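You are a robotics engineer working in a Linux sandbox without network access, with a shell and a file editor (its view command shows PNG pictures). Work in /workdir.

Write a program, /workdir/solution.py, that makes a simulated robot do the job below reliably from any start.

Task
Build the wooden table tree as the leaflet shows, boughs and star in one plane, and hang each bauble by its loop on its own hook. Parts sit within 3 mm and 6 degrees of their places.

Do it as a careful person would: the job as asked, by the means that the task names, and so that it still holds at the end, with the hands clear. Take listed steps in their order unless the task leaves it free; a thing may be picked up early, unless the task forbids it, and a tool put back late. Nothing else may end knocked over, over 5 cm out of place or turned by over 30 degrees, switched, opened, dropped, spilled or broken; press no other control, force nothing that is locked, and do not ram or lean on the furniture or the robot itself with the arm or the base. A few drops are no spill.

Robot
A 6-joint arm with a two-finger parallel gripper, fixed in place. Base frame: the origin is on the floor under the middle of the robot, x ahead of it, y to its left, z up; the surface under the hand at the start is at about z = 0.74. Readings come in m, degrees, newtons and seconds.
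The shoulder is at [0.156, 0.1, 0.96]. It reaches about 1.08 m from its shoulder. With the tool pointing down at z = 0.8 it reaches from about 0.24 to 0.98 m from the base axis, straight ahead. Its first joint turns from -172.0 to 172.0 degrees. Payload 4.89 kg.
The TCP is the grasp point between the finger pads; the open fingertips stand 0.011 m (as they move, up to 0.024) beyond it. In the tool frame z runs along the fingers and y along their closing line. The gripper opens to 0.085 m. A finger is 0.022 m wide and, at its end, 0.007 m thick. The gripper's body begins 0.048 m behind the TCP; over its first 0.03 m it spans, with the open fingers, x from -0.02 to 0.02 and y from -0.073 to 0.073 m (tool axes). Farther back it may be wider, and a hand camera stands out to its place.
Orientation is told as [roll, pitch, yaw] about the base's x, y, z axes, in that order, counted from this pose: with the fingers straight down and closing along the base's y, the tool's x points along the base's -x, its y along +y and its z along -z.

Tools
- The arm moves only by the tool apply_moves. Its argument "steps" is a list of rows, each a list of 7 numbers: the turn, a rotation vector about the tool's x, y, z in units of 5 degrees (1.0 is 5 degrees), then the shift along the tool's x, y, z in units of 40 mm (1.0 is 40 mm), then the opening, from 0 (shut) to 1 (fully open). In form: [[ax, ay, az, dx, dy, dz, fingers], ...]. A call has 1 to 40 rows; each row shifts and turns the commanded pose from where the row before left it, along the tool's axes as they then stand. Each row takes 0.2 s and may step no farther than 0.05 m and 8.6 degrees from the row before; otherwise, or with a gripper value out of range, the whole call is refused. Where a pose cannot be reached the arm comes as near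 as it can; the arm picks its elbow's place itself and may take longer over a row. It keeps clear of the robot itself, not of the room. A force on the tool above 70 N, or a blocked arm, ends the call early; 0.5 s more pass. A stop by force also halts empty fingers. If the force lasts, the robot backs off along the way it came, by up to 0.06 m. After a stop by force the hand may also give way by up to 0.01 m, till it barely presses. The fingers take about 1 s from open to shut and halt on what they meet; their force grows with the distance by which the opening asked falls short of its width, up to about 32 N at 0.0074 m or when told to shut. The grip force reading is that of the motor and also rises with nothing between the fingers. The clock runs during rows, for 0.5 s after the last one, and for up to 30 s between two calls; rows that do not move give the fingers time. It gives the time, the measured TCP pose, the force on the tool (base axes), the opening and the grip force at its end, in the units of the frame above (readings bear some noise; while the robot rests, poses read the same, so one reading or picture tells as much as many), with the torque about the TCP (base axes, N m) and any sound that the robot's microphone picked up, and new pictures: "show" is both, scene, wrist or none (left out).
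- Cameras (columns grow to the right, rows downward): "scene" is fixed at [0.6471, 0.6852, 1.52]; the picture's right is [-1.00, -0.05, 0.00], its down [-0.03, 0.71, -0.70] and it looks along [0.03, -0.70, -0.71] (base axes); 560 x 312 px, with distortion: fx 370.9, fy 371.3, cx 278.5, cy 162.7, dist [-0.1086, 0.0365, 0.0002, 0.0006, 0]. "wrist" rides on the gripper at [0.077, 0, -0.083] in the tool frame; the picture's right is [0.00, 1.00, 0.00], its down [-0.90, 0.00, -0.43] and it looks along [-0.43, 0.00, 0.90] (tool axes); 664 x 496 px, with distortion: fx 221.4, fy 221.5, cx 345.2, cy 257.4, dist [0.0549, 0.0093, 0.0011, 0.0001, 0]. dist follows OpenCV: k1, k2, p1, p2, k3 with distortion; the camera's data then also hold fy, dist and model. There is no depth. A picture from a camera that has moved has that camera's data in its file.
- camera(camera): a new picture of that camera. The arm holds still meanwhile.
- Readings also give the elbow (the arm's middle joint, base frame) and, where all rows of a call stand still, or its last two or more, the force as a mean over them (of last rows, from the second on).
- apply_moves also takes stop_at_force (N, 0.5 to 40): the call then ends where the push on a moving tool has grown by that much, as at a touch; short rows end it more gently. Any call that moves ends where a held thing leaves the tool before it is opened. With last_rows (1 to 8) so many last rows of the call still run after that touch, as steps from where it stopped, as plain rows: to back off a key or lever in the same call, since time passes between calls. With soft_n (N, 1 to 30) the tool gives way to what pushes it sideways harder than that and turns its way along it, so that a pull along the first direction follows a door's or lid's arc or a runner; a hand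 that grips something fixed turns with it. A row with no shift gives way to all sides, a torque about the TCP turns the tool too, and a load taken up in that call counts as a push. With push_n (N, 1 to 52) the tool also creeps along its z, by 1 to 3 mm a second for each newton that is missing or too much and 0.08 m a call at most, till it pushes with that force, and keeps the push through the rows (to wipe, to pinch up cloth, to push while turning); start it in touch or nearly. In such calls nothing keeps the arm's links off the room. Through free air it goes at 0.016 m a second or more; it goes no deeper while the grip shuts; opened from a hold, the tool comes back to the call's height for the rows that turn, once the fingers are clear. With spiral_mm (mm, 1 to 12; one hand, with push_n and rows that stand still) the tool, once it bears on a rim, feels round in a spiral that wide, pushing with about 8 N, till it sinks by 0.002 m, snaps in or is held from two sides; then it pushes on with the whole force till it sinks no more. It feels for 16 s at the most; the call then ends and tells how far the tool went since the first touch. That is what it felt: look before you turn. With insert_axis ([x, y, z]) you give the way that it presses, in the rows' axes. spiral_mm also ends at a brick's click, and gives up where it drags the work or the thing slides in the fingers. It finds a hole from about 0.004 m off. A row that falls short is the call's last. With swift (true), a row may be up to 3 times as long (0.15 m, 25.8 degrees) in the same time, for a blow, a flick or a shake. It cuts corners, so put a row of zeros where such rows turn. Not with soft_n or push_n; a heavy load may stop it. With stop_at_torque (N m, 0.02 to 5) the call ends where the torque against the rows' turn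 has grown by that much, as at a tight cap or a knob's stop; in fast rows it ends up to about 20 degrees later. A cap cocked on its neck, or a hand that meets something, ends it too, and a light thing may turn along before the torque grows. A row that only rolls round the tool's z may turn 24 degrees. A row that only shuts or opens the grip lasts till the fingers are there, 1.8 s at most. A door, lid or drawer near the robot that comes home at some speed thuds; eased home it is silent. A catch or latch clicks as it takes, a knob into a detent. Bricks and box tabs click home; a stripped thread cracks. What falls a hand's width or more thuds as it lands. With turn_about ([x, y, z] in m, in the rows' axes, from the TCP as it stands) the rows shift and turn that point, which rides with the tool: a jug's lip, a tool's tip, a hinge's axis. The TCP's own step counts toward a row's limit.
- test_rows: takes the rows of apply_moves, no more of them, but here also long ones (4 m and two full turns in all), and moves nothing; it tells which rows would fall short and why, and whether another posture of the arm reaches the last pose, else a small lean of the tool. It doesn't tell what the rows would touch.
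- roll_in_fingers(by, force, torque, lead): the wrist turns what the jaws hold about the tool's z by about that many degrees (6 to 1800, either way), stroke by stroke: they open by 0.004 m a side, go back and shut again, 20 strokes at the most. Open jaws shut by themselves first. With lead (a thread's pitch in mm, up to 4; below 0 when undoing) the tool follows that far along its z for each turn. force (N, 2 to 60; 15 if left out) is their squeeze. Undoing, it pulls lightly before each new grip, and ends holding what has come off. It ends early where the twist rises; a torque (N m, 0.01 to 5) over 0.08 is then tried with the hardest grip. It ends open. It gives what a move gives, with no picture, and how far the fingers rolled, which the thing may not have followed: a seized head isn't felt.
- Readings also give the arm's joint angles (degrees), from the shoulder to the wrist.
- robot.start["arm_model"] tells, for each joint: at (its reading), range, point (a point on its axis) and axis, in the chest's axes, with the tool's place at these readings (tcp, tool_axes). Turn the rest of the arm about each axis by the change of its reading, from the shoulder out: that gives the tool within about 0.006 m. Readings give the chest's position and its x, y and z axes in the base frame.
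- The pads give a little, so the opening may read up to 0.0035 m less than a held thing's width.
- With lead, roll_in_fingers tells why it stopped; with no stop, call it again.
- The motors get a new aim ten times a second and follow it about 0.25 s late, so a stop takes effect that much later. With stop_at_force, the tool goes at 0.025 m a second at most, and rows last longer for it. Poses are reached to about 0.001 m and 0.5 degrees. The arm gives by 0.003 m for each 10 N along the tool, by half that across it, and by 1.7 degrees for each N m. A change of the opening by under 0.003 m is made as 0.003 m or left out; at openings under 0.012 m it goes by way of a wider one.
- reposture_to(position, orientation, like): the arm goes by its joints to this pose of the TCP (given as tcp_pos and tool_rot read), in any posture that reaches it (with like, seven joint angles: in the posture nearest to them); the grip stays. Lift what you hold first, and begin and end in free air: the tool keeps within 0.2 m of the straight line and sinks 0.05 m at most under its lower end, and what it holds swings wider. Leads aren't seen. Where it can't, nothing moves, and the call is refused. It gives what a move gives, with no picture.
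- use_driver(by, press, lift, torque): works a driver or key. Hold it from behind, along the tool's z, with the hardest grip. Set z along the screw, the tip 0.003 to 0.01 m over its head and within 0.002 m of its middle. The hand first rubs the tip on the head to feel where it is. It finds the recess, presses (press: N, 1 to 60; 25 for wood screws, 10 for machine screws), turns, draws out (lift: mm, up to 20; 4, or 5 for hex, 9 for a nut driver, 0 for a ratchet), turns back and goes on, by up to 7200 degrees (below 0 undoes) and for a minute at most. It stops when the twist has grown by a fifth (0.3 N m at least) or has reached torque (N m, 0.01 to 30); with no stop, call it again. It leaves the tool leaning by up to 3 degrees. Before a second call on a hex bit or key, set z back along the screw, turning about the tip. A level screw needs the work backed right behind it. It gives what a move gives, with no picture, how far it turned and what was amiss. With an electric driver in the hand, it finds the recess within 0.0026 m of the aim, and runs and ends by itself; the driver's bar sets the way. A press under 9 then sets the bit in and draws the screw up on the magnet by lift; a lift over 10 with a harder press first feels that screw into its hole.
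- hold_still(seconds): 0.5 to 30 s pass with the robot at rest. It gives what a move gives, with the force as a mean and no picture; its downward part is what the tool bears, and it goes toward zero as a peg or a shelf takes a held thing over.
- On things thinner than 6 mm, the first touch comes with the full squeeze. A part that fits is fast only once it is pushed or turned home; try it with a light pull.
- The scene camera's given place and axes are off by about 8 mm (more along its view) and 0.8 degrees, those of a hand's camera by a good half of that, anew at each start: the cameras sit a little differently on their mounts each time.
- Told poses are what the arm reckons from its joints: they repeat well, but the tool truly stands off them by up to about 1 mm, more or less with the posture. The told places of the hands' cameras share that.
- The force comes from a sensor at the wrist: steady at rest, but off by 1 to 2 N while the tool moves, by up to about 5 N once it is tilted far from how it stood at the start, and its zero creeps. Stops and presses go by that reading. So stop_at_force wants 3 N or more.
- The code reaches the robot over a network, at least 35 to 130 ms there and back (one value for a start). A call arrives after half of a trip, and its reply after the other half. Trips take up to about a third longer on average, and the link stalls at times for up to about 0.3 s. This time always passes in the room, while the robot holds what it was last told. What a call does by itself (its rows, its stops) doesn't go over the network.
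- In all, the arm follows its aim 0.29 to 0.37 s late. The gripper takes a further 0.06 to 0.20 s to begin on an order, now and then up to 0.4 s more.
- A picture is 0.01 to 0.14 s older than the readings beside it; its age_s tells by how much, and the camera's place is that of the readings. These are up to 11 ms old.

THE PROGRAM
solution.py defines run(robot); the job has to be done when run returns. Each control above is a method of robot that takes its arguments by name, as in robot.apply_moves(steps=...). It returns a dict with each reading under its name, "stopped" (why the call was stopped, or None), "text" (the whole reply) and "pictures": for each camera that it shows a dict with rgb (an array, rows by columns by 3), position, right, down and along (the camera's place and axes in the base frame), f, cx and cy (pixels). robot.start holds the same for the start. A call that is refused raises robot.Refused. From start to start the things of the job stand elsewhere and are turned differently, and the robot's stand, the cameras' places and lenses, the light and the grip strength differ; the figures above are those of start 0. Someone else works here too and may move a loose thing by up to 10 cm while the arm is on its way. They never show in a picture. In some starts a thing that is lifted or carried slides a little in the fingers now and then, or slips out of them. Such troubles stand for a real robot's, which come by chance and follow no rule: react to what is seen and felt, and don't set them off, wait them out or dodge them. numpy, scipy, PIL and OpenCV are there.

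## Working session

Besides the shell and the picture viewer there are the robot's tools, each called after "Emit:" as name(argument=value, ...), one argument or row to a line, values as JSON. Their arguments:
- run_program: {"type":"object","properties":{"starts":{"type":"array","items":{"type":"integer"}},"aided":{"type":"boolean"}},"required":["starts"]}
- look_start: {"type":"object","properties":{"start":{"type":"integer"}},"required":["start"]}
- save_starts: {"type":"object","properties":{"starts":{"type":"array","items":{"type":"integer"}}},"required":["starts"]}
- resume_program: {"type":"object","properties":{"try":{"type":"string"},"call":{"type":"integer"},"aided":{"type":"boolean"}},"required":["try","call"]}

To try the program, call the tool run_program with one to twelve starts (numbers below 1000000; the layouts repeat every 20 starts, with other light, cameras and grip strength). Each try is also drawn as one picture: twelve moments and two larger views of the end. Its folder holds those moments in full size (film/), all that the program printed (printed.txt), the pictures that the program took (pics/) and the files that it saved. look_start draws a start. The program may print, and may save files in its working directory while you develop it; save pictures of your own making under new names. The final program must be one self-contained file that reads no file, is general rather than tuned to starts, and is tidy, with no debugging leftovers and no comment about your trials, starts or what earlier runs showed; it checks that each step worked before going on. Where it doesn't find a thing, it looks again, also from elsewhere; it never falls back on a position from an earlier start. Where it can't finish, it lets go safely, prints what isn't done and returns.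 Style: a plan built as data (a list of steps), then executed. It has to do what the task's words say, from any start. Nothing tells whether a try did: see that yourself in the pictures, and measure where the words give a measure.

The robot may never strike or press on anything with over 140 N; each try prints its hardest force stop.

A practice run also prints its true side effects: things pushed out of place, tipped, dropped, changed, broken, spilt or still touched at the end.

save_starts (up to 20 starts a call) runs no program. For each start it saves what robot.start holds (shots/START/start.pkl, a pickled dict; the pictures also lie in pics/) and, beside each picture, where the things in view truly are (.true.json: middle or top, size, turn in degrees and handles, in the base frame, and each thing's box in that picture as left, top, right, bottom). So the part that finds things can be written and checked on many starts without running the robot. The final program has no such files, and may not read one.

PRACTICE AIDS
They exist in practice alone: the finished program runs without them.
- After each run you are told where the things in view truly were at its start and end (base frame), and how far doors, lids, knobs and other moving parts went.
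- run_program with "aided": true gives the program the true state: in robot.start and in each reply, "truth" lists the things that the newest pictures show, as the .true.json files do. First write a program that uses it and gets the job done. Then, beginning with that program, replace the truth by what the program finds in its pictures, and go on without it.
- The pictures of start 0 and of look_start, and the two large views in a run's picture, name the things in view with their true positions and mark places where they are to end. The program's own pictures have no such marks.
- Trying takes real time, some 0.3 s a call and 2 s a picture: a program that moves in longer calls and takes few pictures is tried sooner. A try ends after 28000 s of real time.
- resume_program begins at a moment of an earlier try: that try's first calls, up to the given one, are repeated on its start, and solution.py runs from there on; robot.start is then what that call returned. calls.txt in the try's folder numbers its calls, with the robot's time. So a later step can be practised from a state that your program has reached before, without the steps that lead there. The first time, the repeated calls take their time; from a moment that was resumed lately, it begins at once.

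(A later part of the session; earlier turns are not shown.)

View /workdir/runs/052_start280/film.png

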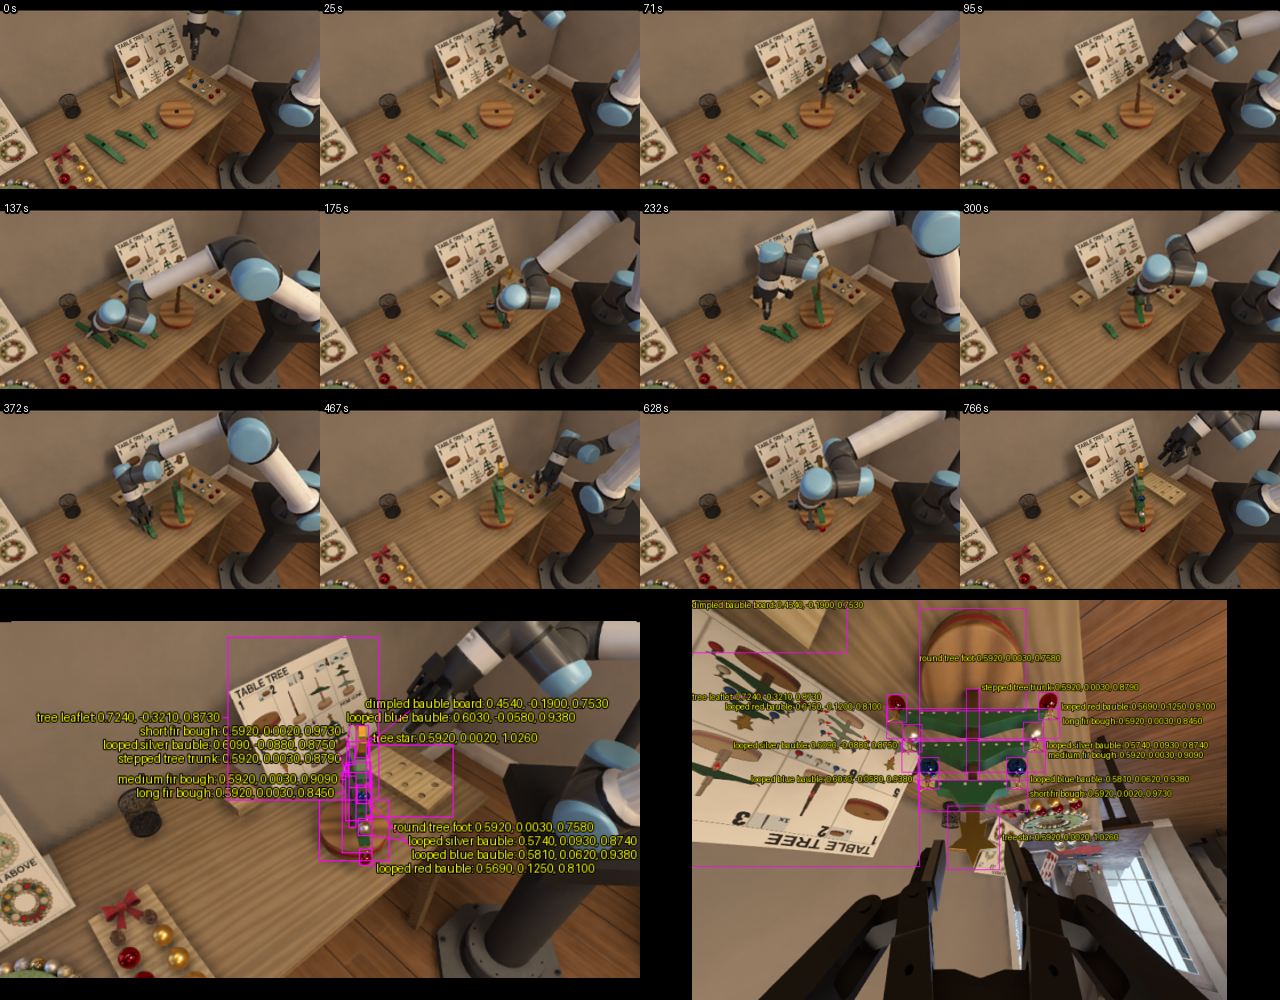

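Emit:
run_program(
  starts=[291,292,294,295,296,297,298,299,305,313],
)

```text
start 291: the program ran to its end; ended at 590 s after 197 calls; force stops 0; side effects: none; picture: runs/053_start291/film.png
truly, at the start (base frame, m): round tree foot middle [0.653, -0.209, 0.758], turned 177.0 degrees; stepped tree trunk middle [0.888, -0.113, 0.878], turned -172.0 degrees; tree star middle [0.526, -0.384, 0.802], turned -137.0 degrees; long fir bough middle [0.942, 0.04, 0.757], turned -55.0 degrees; looped red bauble middle [0.428, -0.234, 0.785], turned -137.0 degrees; looped red bauble middle [0.384, -0.275, 0.785], turned -137.0 degrees; medium fir bough middle [0.761, 0.076, 0.757], turned -45.0 degrees; looped silver bauble middle [0.466, -0.275, 0.785], turned -137.0 degrees; looped silver bauble middle [0.422, -0.316, 0.785], turned -137.0 degrees; short fir bough middle [0.696, 0.013, 0.757], turned 168.0 degrees; looped blue bauble middle [0.504, -0.316, 0.785], turned -137.0 degrees; looped blue bauble middle [0.46, -0.357, 0.785], turned -137.0 degrees; dimpled bauble board middle [0.463, -0.317, 0.753], turned -137.0 degrees
truly, at the end (base frame, m): round tree foot middle [0.653, -0.209, 0.758], turned 177.0 degrees; stepped tree trunk middle [0.653, -0.209, 0.879], turned 176.0 degrees; tree star middle [0.653, -0.209, 1.026], turned 85.0 degrees; long fir bough middle [0.653, -0.209, 0.845], turned -95.0 degrees; looped red bauble middle [0.665, -0.085, 0.81], turned 85.0 degrees; looped red bauble middle [0.642, -0.333, 0.81], turned -95.0 degrees; medium fir bough middle [0.653, -0.209, 0.909], turned -95.0 degrees; looped silver bauble middle [0.661, -0.117, 0.874], turned 84.0 degrees; looped silver bauble middle [0.645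, -0.302, 0.874], turned -95.0 degrees; short fir bough middle [0.653, -0.209, 0.973], turned 86.0 degrees; looped blue bauble middle [0.658, -0.149, 0.938], turned 86.0 degrees; looped blue bauble middle [0.648, -0.27, 0.938], turned -95.0 degrees; dimpled bauble board middle [0.463, -0.317, 0.753], turned -137.0 degrees; tree leaflet middle [0.774, -0.431, 0.873], turned -136.0 degrees
The tree is built and its baubles hang.

start 292: the program ran to its end; ended at 605 s after 202 calls; force stops 0; side effects: none; picture: runs/053_start292/film.png
truly, at the start (base frame, m): round tree foot middle [0.652, -0.094, 0.758], turned -167.0 degrees; stepped tree trunk middle [0.952, -0.072, 0.878], turned -163.0 degrees; tree star middle [0.582, -0.316, 0.802], turned -119.0 degrees; long fir bough middle [0.898, 0.167, 0.757], turned -30.0 degrees; looped red bauble middle [0.442, -0.204, 0.785], turned -119.0 degrees; looped red bauble middle [0.413, -0.256, 0.785], turned -119.0 degrees; medium fir bough middle [0.863, 0.092, 0.757], turned -45.0 degrees; looped silver bauble middle [0.491, -0.231, 0.785], turned -119.0 degrees; looped silver bauble middle [0.461, -0.284, 0.785], turned -119.0 degrees; short fir bough middle [0.722, 0.078, 0.757], turned -37.0 degrees; looped blue bauble middle [0.54, -0.259, 0.785], turned -119.0 degrees; looped blue bauble middle [0.51, -0.311, 0.785], turned -119.0 degrees; dimpled bauble board middle [0.501, -0.272, 0.753], turned -119.0 degrees; tree leaflet middle [0.799, -0.362, 0.873], turned -131.0 degrees
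truly, at the end (base frame, m): round tree foot middle [0.652, -0.094, 0.758], turned -167.0 degrees; stepped tree trunk middle [0.652, -0.094, 0.879], turned -168.0 degrees; tree star middle [0.652, -0.094, 1.026], turned -78.0 degrees; long fir bough middle [0.652, -0.094, 0.845], turned -80.0 degrees; looped red bauble middle [0.63, 0.029, 0.81], turned 101.0 degrees; looped red bauble middle [0.675, -0.217, 0.81], turned 100.0 degrees; medium fir bough middle [0.652, -0.094, 0.909], turned -79.0 degrees; looped silver bauble middle [0.634, -0.003, 0.874], turned 101.0 degrees; looped silver bauble middle [0.67, -0.186, 0.874], turned 101.0 degrees; short fir bough middle [0.652, -0.094, 0.973], turned -79.0 degrees; looped blue bauble middle [0.64, -0.034, 0.938], turned 102.0 degrees; looped blue bauble middle [0.664, -0.154, 0.938], turned 101.0 degrees; dimpled bauble board middle [0.501, -0.272, 0.753], turned -119.0 degrees; tree leaflet middle [0.799, -0.362, 0.873], turned -131.0 degrees
The tree is built and its baubles hang.

start 294: the program ran to its end; ended at 622 s after 207 calls; force stops 0; side effects: none; picture: runs/053_start294/film.png
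truly, at the start (base frame, m): round tree foot middle [0.586, -0.226, 0.758], turned -111.0 degrees; stepped tree trunk middle [0.835, -0.094, 0.878], turned -132.0 degrees; tree star middle [0.428, -0.386, 0.802], turned -134.0 degrees; long fir bough middle [0.841, 0.131, 0.757], turned -34.0 degrees; looped red bauble middle [0.322, -0.241, 0.785], turned -134.0 degrees; looped red bauble middle [0.28, -0.284, 0.785], turned -134.0 degrees; medium fir bough middle [0.717, 0.094, 0.757], turned 115.0 degrees; looped silver bauble middle [0.362, -0.28, 0.785], turned -134.0 degrees; looped silver bauble middle [0.32, -0.323, 0.785], turned -134.0 degrees; short fir bough middle [0.655, -0.083, 0.757], turned -43.0 degrees; looped blue bauble middle [0.402, -0.319, 0.785], turned -134.0 degrees; looped blue bauble middle [0.36, -0.362, 0.785], turned -134.0 degrees; dimpled bauble board middle [0.362, -0.322, 0.753], turned -134.0 degrees
truly, at the end (base frame, m): round tree foot middle [0.588, -0.228, 0.758], turned -111.0 degrees; stepped tree trunk middle [0.588, -0.228, 0.879], turned -112.0 degrees; tree star middle [0.588, -0.228, 1.026], turned -112.0 degrees; long fir bough middle [0.588, -0.228, 0.845], turned -113.0 degrees; looped red bauble middle [0.636, -0.112, 0.81], turned 68.0 degrees; looped red bauble middle [0.54, -0.343, 0.81], turned 67.0 degrees; medium fir bough middle [0.588, -0.228, 0.909], turned 67.0 degrees; looped silver bauble middle [0.624, -0.142, 0.874], turned 68.0 degrees; looped silver bauble middle [0.552, -0.314, 0.874], turned 67.0 degrees; short fir bough middle [0.588, -0.228, 0.973], turned -113.0 degrees; looped blue bauble middle [0.612, -0.172, 0.938], turned 66.0 degrees; looped blue bauble middle [0.564, -0.284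, 0.938], turned 67.0 degrees; dimpled bauble board middle [0.362, -0.323, 0.753], turned -134.0 degrees; tree leaflet middle [0.761, -0.397, 0.873], turned -135.0 degrees
The tree is built and its baubles hang.

start 295: the program ran to its end; ended at 634 s after 206 calls; force stops 0; side effects: none; picture: runs/053_start295/film.png
truly, at the start (base frame, m): round tree foot middle [0.542, -0.163, 0.758], turned -33.0 degrees; stepped tree trunk middle [0.854, -0.099, 0.878], turned -107.0 degrees; tree star middle [0.505, -0.425, 0.802], turned -135.0 degrees; long fir bough middle [0.848, 0.062, 0.757], turned 130.0 degrees; looped red bauble middle [0.401, -0.279, 0.785], turned -135.0 degrees; looped red bauble middle [0.358, -0.321, 0.785], turned -135.0 degrees; medium fir bough middle [0.729, 0.044, 0.757], turned 122.0 degrees; looped silver bauble middle [0.44, -0.318, 0.785], turned -135.0 degrees; looped silver bauble middle [0.398, -0.361, 0.785], turned -135.0 degrees; short fir bough middle [0.69, -0.103, 0.757], turned 142.0 degrees; looped blue bauble middle [0.48, -0.358, 0.785], turned -135.0 degrees; looped blue bauble middle [0.437, -0.4, 0.785], turned -135.0 degrees
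truly, at the end (base frame, m): round tree foot middle [0.542, -0.163, 0.758], turned -33.0 degrees; stepped tree trunk middle [0.541, -0.163, 0.879], turned -123.0 degrees; tree star middle [0.542, -0.163, 1.026], turned -122.0 degrees; long fir bough middle [0.541, -0.163, 0.845], turned -123.0 degrees; looped red bauble middle [0.473, -0.267, 0.81], turned -125.0 degrees; looped red bauble middle [0.61, -0.058, 0.81], turned 56.0 degrees; medium fir bough middle [0.541, -0.163, 0.909], turned -123.0 degrees; looped silver bauble middle [0.491, -0.241, 0.874], turned -126.0 degrees; looped silver bauble middle [0.592, -0.085, 0.874], turned 55.0 degrees; short fir bough middle [0.542, -0.163, 0.973], turned 57.0 degrees; looped blue bauble middle [0.575, -0.112, 0.938], turned 56.0 degrees; looped blue bauble middle [0.508, -0.214, 0.938], turned -124.0 degrees
The tree is built and its baubles hang.

start 296: the program ran to its end; ended at 583 s after 197 calls; force stops 0; side effects: none; picture: runs/053_start296/film.png
truly, at the start (base frame, m): round tree foot middle [0.657, -0.024, 0.758], turned 145.0 degrees; stepped tree trunk middle [0.876, 0.039, 0.878], turned -141.0 degrees; tree star middle [0.548, -0.283, 0.802], turned -157.0 degrees; long fir bough middle [0.999, 0.208, 0.757], turned 136.0 degrees; looped red bauble middle [0.505, -0.109, 0.785], turned -157.0 degrees; looped red bauble middle [0.45, -0.133, 0.785], turned -157.0 degrees; medium fir bough middle [0.875, 0.204, 0.757], turned -43.0 degrees; looped silver bauble middle [0.527, -0.16, 0.785], turned -157.0 degrees; looped silver bauble middle [0.472, -0.184, 0.785], turned -157.0 degrees; short fir bough middle [0.726, 0.144, 0.757], turned -39.0 degrees; looped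 blue bauble middle [0.55, -0.212, 0.785], turned -157.0 degrees; looped blue bauble middle [0.495, -0.236, 0.785], turned -157.0 degrees
truly, at the end (base frame, m): round tree foot middle [0.657, -0.024, 0.758], turned 145.0 degrees; stepped tree trunk middle [0.657, -0.024, 0.879], turned 145.0 degrees; tree star middle [0.658, -0.024, 1.026], turned -125.0 degrees; long fir bough middle [0.658, -0.024, 0.845], turned -125.0 degrees; looped red bauble middle [0.586, -0.126, 0.81], turned -124.0 degrees; looped red bauble middle [0.729, 0.079, 0.81], turned 57.0 degrees; medium fir bough middle [0.657, -0.024, 0.909], turned 55.0 degrees; looped silver bauble middle [0.604, -0.099, 0.874], turned -126.0 degrees; looped silver bauble middle [0.711, 0.052, 0.874], turned 54.0 degrees; short fir bough middle [0.658, -0.024, 0.973], turned 55.0 degrees; looped blue bauble middle [0.623, -0.074, 0.938], turned -126.0 degrees; looped blue bauble middle [0.692, 0.026, 0.938], turned 55.0 degrees; dimpled bauble board middle [0.511, -0.199, 0.753], turned -157.0 degrees; trunk holder block middle [0.876, 0.039, 0.755], turned -141.0 degrees; tree leaflet middle [0.832, -0.255, 0.873], turned -135.0 degrees
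The tree is built and its baubles hang.

start 297: the program ran to its end; ended at 598 s after 196 calls; force stops 0; side effects: none; picture: runs/053_start297/film.png
truly, at the start (base frame, m): round tree foot middle [0.629, -0.006, 0.758], turned -78.0 degrees; stepped tree trunk middle [0.777, 0.176, 0.878], turned -87.0 degrees; tree star middle [0.723, -0.198, 0.802], turned -73.0 degrees; long fir bough middle [0.67, 0.347, 0.757], turned -11.0 degrees; looped red bauble middle [0.545, -0.222, 0.785], turned -73.0 degrees; looped red bauble middle [0.563, -0.279, 0.785], turned -73.0 degrees; medium fir bough middle [0.606, 0.253, 0.757], turned 5.0 degrees; looped silver bauble middle [0.599, -0.205, 0.785], turned -73.0 degrees; looped silver bauble middle [0.616, -0.263, 0.785], turned -73.0 degrees; short fir bough middle [0.576, 0.179, 0.757], turned 178.0 degrees; looped blue bauble middle [0.652, -0.189, 0.785], turned -73.0 degrees; looped blue bauble middle [0.67, -0.246, 0.785], turned -73.0 degrees; capless gold bauble middle [0.53, 0.511, 0.782], turned -90.0 degrees; capless red bauble middle [0.53, 0.583, 0.782], turned -90.0 degrees; capless gold bauble middle [0.592, 0.511, 0.782], turned -90.0 degrees; capless red bauble middle [0.592, 0.583, 0.782], turned -90.0 degrees
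truly, at the end (base frame, m): round tree foot middle [0.629, -0.006, 0.758], turned -78.0 degrees; stepped tree trunk middle [0.629, -0.006, 0.879], turned -78.0 degrees; tree star middle [0.629, -0.006, 1.026], turned 104.0 degrees; long fir bough middle [0.629, -0.006, 0.845], turned -78.0 degrees; looped red bauble middle [0.603, 0.116, 0.81], turned -78.0 degrees; looped red bauble middle [0.655, -0.129, 0.81], turned 102.0 degrees; medium fir bough middle [0.629, -0.006, 0.909], turned -78.0 degrees; looped silver bauble middle [0.647, -0.097, 0.874], turned 102.0 degrees; looped silver bauble middle [0.61, 0.085, 0.874], turned -79.0 degrees; short fir bough middle [0.629, -0.006, 0.973], turned 102.0 degrees; looped blue bauble middle [0.617, 0.053, 0.939], turned 102.0 degrees; looped blue bauble middle [0.641, -0.067, 0.938], turned -78.0 degrees; dimpled bauble board middle [0.636, -0.225, 0.753], turned -73.0 degrees; trunk holder block middle [0.777, 0.176, 0.755], turned -87.0 degrees
The tree is built and its baubles hang.

start 298: the program ran to its end; ended at 631 s after 201 calls; force stops 0; side effects: none; picture: runs/053_start298/film.png
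truly, at the start (base frame, m): round tree foot middle [0.603, -0.197, 0.758], turned -47.0 degrees; stepped tree trunk middle [0.772, -0.113, 0.878], turned -155.0 degrees; tree star middle [0.494, -0.421, 0.802], turned -135.0 degrees; long fir bough middle [0.877, 0.019, 0.757], turned -51.0 degrees; looped red bauble middle [0.389, -0.275, 0.785], turned -135.0 degrees; looped red bauble middle [0.347, -0.318, 0.785], turned -135.0 degrees; medium fir bough middle [0.751, 0.052, 0.757], turned -45.0 degrees; looped silver bauble middle [0.429, -0.315, 0.785], turned -135.0 degrees; looped silver bauble middle [0.387, -0.357, 0.785], turned -135.0 degrees; short fir bough middle [0.583, 0.028, 0.757], turned 99.0 degrees; looped blue bauble middle [0.469, -0.354, 0.785], turned -135.0 degrees; looped blue bauble middle [0.426, -0.397, 0.785], turned -135.0 degrees; trunk holder block middle [0.772, -0.113, 0.755], turned -155.0 degrees
truly, at the end (base frame, m): round tree foot middle [0.603, -0.197, 0.758], turned -46.0 degrees; stepped tree trunk middle [0.603, -0.197, 0.879], turned 134.0 degrees; tree star middle [0.603, -0.197, 1.026], turned -136.0 degrees; long fir bough middle [0.603, -0.197, 0.845], turned 44.0 degrees; looped red bauble middle [0.513, -0.284, 0.81], turned -136.0 degrees; looped red bauble middle [0.693, -0.11, 0.81], turned -136.0 degrees; medium fir bough middle [0.603, -0.197, 0.909], turned 44.0 degrees; looped silver bauble middle [0.536, -0.261, 0.874], turned -136.0 degrees; looped silver bauble middle [0.67, -0.132, 0.874], turned -139.0 degrees; short fir bough middle [0.603, -0.196, 0.973], turned -136.0 degrees; looped blue bauble middle [0.559, -0.239, 0.938], turned -137.0 degrees; looped blue bauble middle [0.647,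 -0.155, 0.938], turned 44.0 degrees; trunk holder block middle [0.772, -0.113, 0.755], turned -155.0 degrees; dimpled bauble board middle [0.428, -0.356, 0.753], turned -135.0 degrees; tree leaflet middle [0.761, -0.397, 0.873], turned -135.0 degrees
Setback: the red bauble 1's loop is off the line of its hook.
The tree is built and its baubles hang.

start 299: the program ran to its end; ended at 625 s after 204 calls; force stops 0; side effects: none; picture: runs/053_start299/film.png
truly, at the start (base frame, m): round tree foot middle [0.541, -0.544, 0.758], turned 24.0 degrees; stepped tree trunk middle [0.746, -0.42, 0.878], turned -125.0 degrees; tree star middle [0.428, -0.724, 0.802], turned -134.0 degrees; long fir bough middle [0.869, -0.28, 0.757], turned -60.0 degrees; looped red bauble middle [0.322, -0.579, 0.785], turned -134.0 degrees; looped red bauble middle [0.28, -0.622, 0.785], turned -134.0 degrees; medium fir bough middle [0.769, -0.326, 0.757], turned -42.0 degrees; looped silver bauble middle [0.362, -0.618, 0.785], turned -134.0 degrees; looped silver bauble middle [0.32, -0.661, 0.785], turned -134.0 degrees; short fir bough middle [0.584, -0.323, 0.757], turned 172.0 degrees; looped blue bauble middle [0.402, -0.657, 0.785], turned -134.0 degrees; looped blue bauble middle [0.361, -0.7, 0.785], turned -134.0 degrees; dimpled bauble board middle [0.362, -0.66, 0.753], turned -134.0 degrees
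truly, at the end (base frame, m): round tree foot middle [0.541, -0.544, 0.758], turned 24.0 degrees; stepped tree trunk middle [0.541, -0.544, 0.879], turned -157.0 degrees; tree star middle [0.541, -0.544, 1.026], turned 24.0 degrees; long fir bough middle [0.541, -0.544, 0.845], turned 23.0 degrees; looped red bauble middle [0.427, -0.593, 0.811], turned 24.0 degrees; looped red bauble middle [0.656, -0.495, 0.81], turned -154.0 degrees; medium fir bough middle [0.541, -0.544, 0.909], turned 24.0 degrees; looped silver bauble middle [0.456, -0.581, 0.874], turned -157.0 degrees; looped silver bauble middle [0.626, -0.507, 0.874], turned 22.0 degrees; short fir bough middle [0.541, -0.544, 0.973], turned -156.0 degrees; looped blue bauble middle [0.486, -0.569, 0.939], turned -157.0 degrees; looped blue bauble middle [0.597, -0.519, 0.939], turned 22.0 degrees; trunk holder block middle [0.746, -0.42, 0.755], turned -125.0 degrees; dimpled bauble board middle [0.362, -0.66, 0.753], turned -134.0 degrees; tree leaflet middle [0.67, -0.739, 0.873], turned -136.0 degrees
The tree is built and its baubles hang.

start 305: the program ran to its end; ended at 621 s after 206 calls; force stops 0; side effects: none; picture: runs/053_start305/film.png
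truly, at the start (base frame, m): round tree foot middle [0.33, -0.472, 0.758], turned 138.0 degrees; stepped tree trunk middle [0.524, -0.571, 0.878], turned -151.0 degrees; tree star middle [0.132, -0.665, 0.802], turned -173.0 degrees; long fir bough middle [0.723, -0.547, 0.757], turned -113.0 degrees; looped red bauble middle [0.14, -0.486, 0.785], turned -173.0 degrees; looped red bauble middle [0.08, -0.493, 0.785], turned -173.0 degrees; medium fir bough middle [0.63, -0.469, 0.757], turned -90.0 degrees; looped silver bauble middle [0.147, -0.542, 0.785], turned -173.0 degrees; looped silver bauble middle [0.087, -0.549, 0.785], turned -173.0 degrees; short fir bough middle [0.533, -0.404, 0.757], turned 72.0 degrees; looped blue bauble middle [0.153, -0.597, 0.785], turned -173.0 degrees; looped blue bauble middle [0.094, -0.605, 0.785], turned -173.0 degrees
truly, at the end (base frame, m): round tree foot middle [0.33, -0.472, 0.758], turned 138.0 degrees; stepped tree trunk middle [0.33, -0.472, 0.879], turned -133.0 degrees; tree star middle [0.33, -0.472, 1.026], turned -44.0 degrees; long fir bough middle [0.33, -0.472, 0.845], turned -43.0 degrees; looped red bauble middle [0.239, -0.387, 0.81], turned 138.0 degrees; looped red bauble middle [0.421, -0.557, 0.811], turned 136.0 degrees; medium fir bough middle [0.33, -0.472, 0.909], turned -43.0 degrees; looped silver bauble middle [0.263, -0.408, 0.874], turned 137.0 degrees; looped silver bauble middle [0.397, -0.536, 0.874], turned 136.0 degrees; short fir bough middle [0.33, -0.472, 0.973], turned 136.0 degrees; looped blue bauble middle [0.286, -0.429, 0.939], turned 137.0 degrees; looped blue bauble middle [0.374, -0.513, 0.939], turned 137.0 degrees; trunk holder block middle [0.524, -0.571,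 0.755], turned -151.0 degrees
Setback: the blue bauble 2 does not sit in the fingers as it should.
The tree is built and its baubles hang.

start 313: the program ran to its end; ended at 601 s after 195 calls; force stops 0; side effects: none; picture: runs/053_start313/film.png
truly, at the start (base frame, m): round tree foot middle [0.273, -0.503, 0.758], turned -162.0 degrees; stepped tree trunk middle [0.474, -0.698, 0.878], turned -168.0 degrees; tree star middle [0.054, -0.553, 0.802], turned 180.0 degrees; long fir bough middle [0.577, -0.542, 0.757], turned 97.0 degrees; looped red bauble middle [0.084, -0.376, 0.785], turned 180.0 degrees; looped red bauble middle [0.024, -0.376, 0.785], turned 180.0 degrees; medium fir bough middle [0.506, -0.512, 0.757], turned -95.0 degrees; looped silver bauble middle [0.084, -0.432, 0.785], turned 180.0 degrees; looped silver bauble middle [0.024, -0.432, 0.785], turned 180.0 degrees; short fir bough middle [0.424, -0.469, 0.757], turned -102.0 degrees; looped blue bauble middle [0.084, -0.488, 0.785], turned 180.0 degrees; looped blue bauble middle [0.024, -0.488, 0.785], turned 180.0 degrees; tree leaflet middle [0.167, -0.782, 0.873], turned 177.0 degrees; dimpled bauble board middle [0.054, -0.461, 0.753], turned 180.0 degrees; trunk holder block middle [0.474, -0.698, 0.755], turned -168.0 degrees
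truly, at the end (base frame, m): round tree foot middle [0.273, -0.504, 0.758], turned -162.0 degrees; stepped tree trunk middle [0.273, -0.504, 0.879], turned -162.0 degrees; tree star middle [0.273, -0.504, 1.026], turned 18.0 degrees; long fir bough middle [0.273, -0.504, 0.845], turned -162.0 degrees; looped red bauble middle [0.154, -0.543, 0.81], turned 18.0 degrees; looped red bauble middle [0.391, -0.465, 0.81], turned -162.0 degrees; medium fir bough middle [0.273, -0.504, 0.909], turned 18.0 degrees; looped silver bauble middle [0.185, -0.534, 0.874], turned 17.0 degrees; looped silver bauble middle [0.361, -0.474, 0.874], turned -162.0 degrees; short fir bough middle [0.273, -0.504, 0.973], turned 18.0 degrees; looped blue bauble middle [0.215, -0.523, 0.938], turned 18.0 degrees; looped blue bauble middle [0.331, -0.485, 0.938], turned -162.0 degrees; dimpled bauble board middle [0.054, -0.462, 0.753], turned 180.0 degrees; tree leaflet middle [0.167, -0.782, 0.873], turned 177.0 degrees
The tree is built and its baubles hang.
```

```bash
cd /workdir && cmp solution.py runs/053_start313/solution.py && cmp solution.py runs/052_start280/solution.py && echo same; grep -n -i "open(\|pickle\|truth\|trial\|earlier\|aided\|debug\|imwrite\|np.load\|np.save" solution.py; grep -n "print(" solution.py; grep -n "#.*\b\(start\|run\|try\|tries\)\b" solution.py; cat runs/05[23]_start*/printed.txt | sort | uniq -c
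```

```text
same
1883:                    print(f"The {step.part} is nowhere to be seen.")
1889:                print(f"Setback: {trouble}.")
1941:        print(f"Stopped: {trouble}.")
1943:    print("Not done: " + ", ".join(left) if left else "The tree is built and its baubles hang.")
666:    turns: tuple = (0,)  # the yaws to try beside the patch's own
      1 Setback: stopped in row 1: the held thing left the tool; the commanded pose is now the measured one.
      1 Setback: stopped in row 5: the held thing left the tool; the commanded pose is now the measured one.
      2 Setback: stopped in row 6: the held thing left the tool; the commanded pose is now the measured one.
      1 Setback: stopped in row 7: the held thing left the tool; the commanded pose is now the measured one.
      1 Setback: the blue bauble 2 does not sit in the fingers as it should.
      1 Setback: the red bauble 1's loop is off the line of its hook.
      1 Setback: the red bauble 2's loop is off the line of its hook.
      1 Setback: the silver bauble 2's loop is off the line of its hook.
      1 Setback: there is no clear way.
     22 The tree is built and its baubles hang.
```

View /workdir/runs/053_start305/film.png

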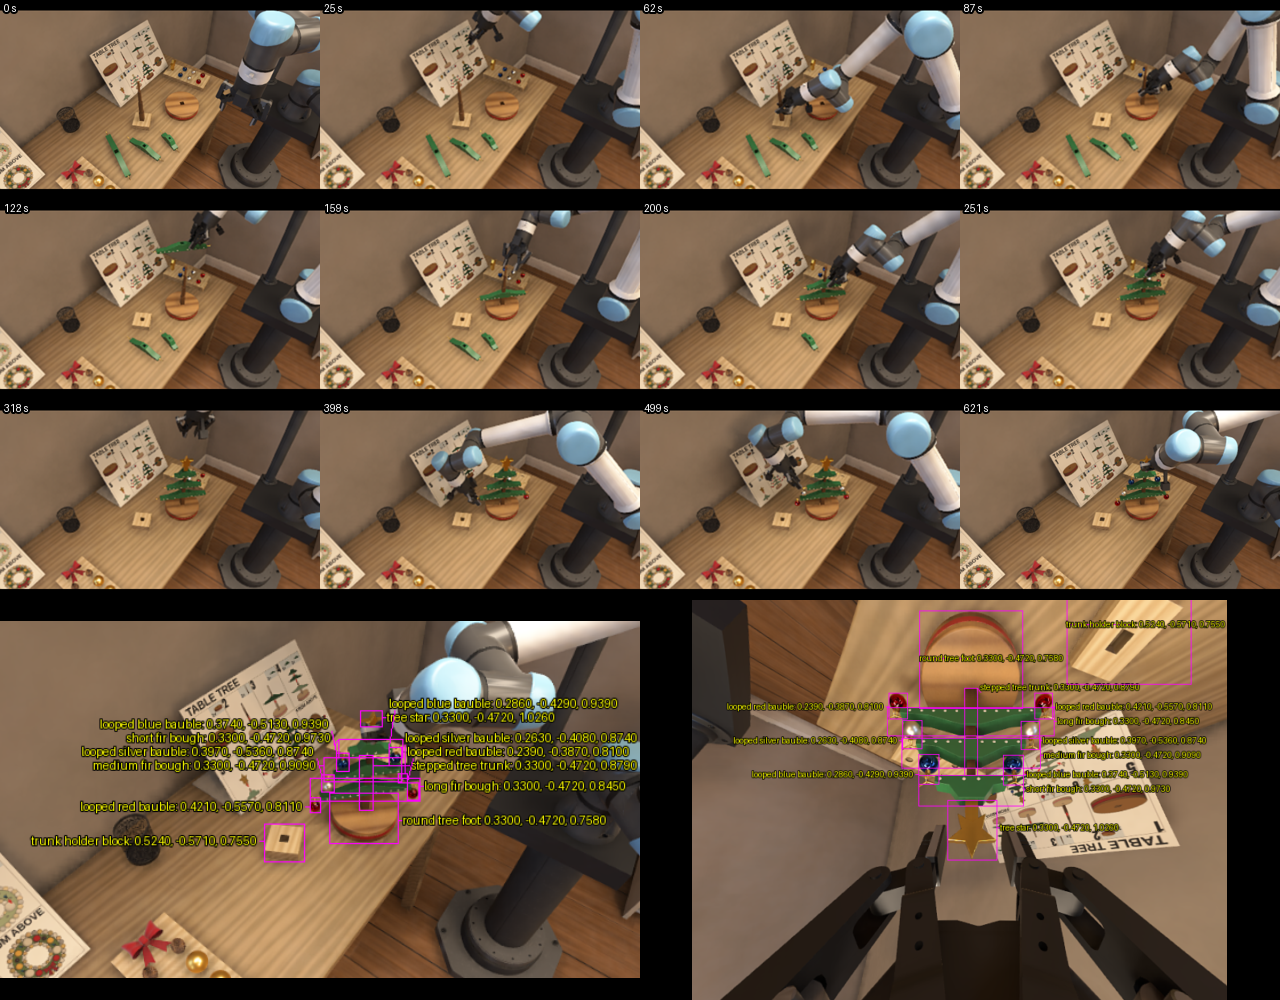

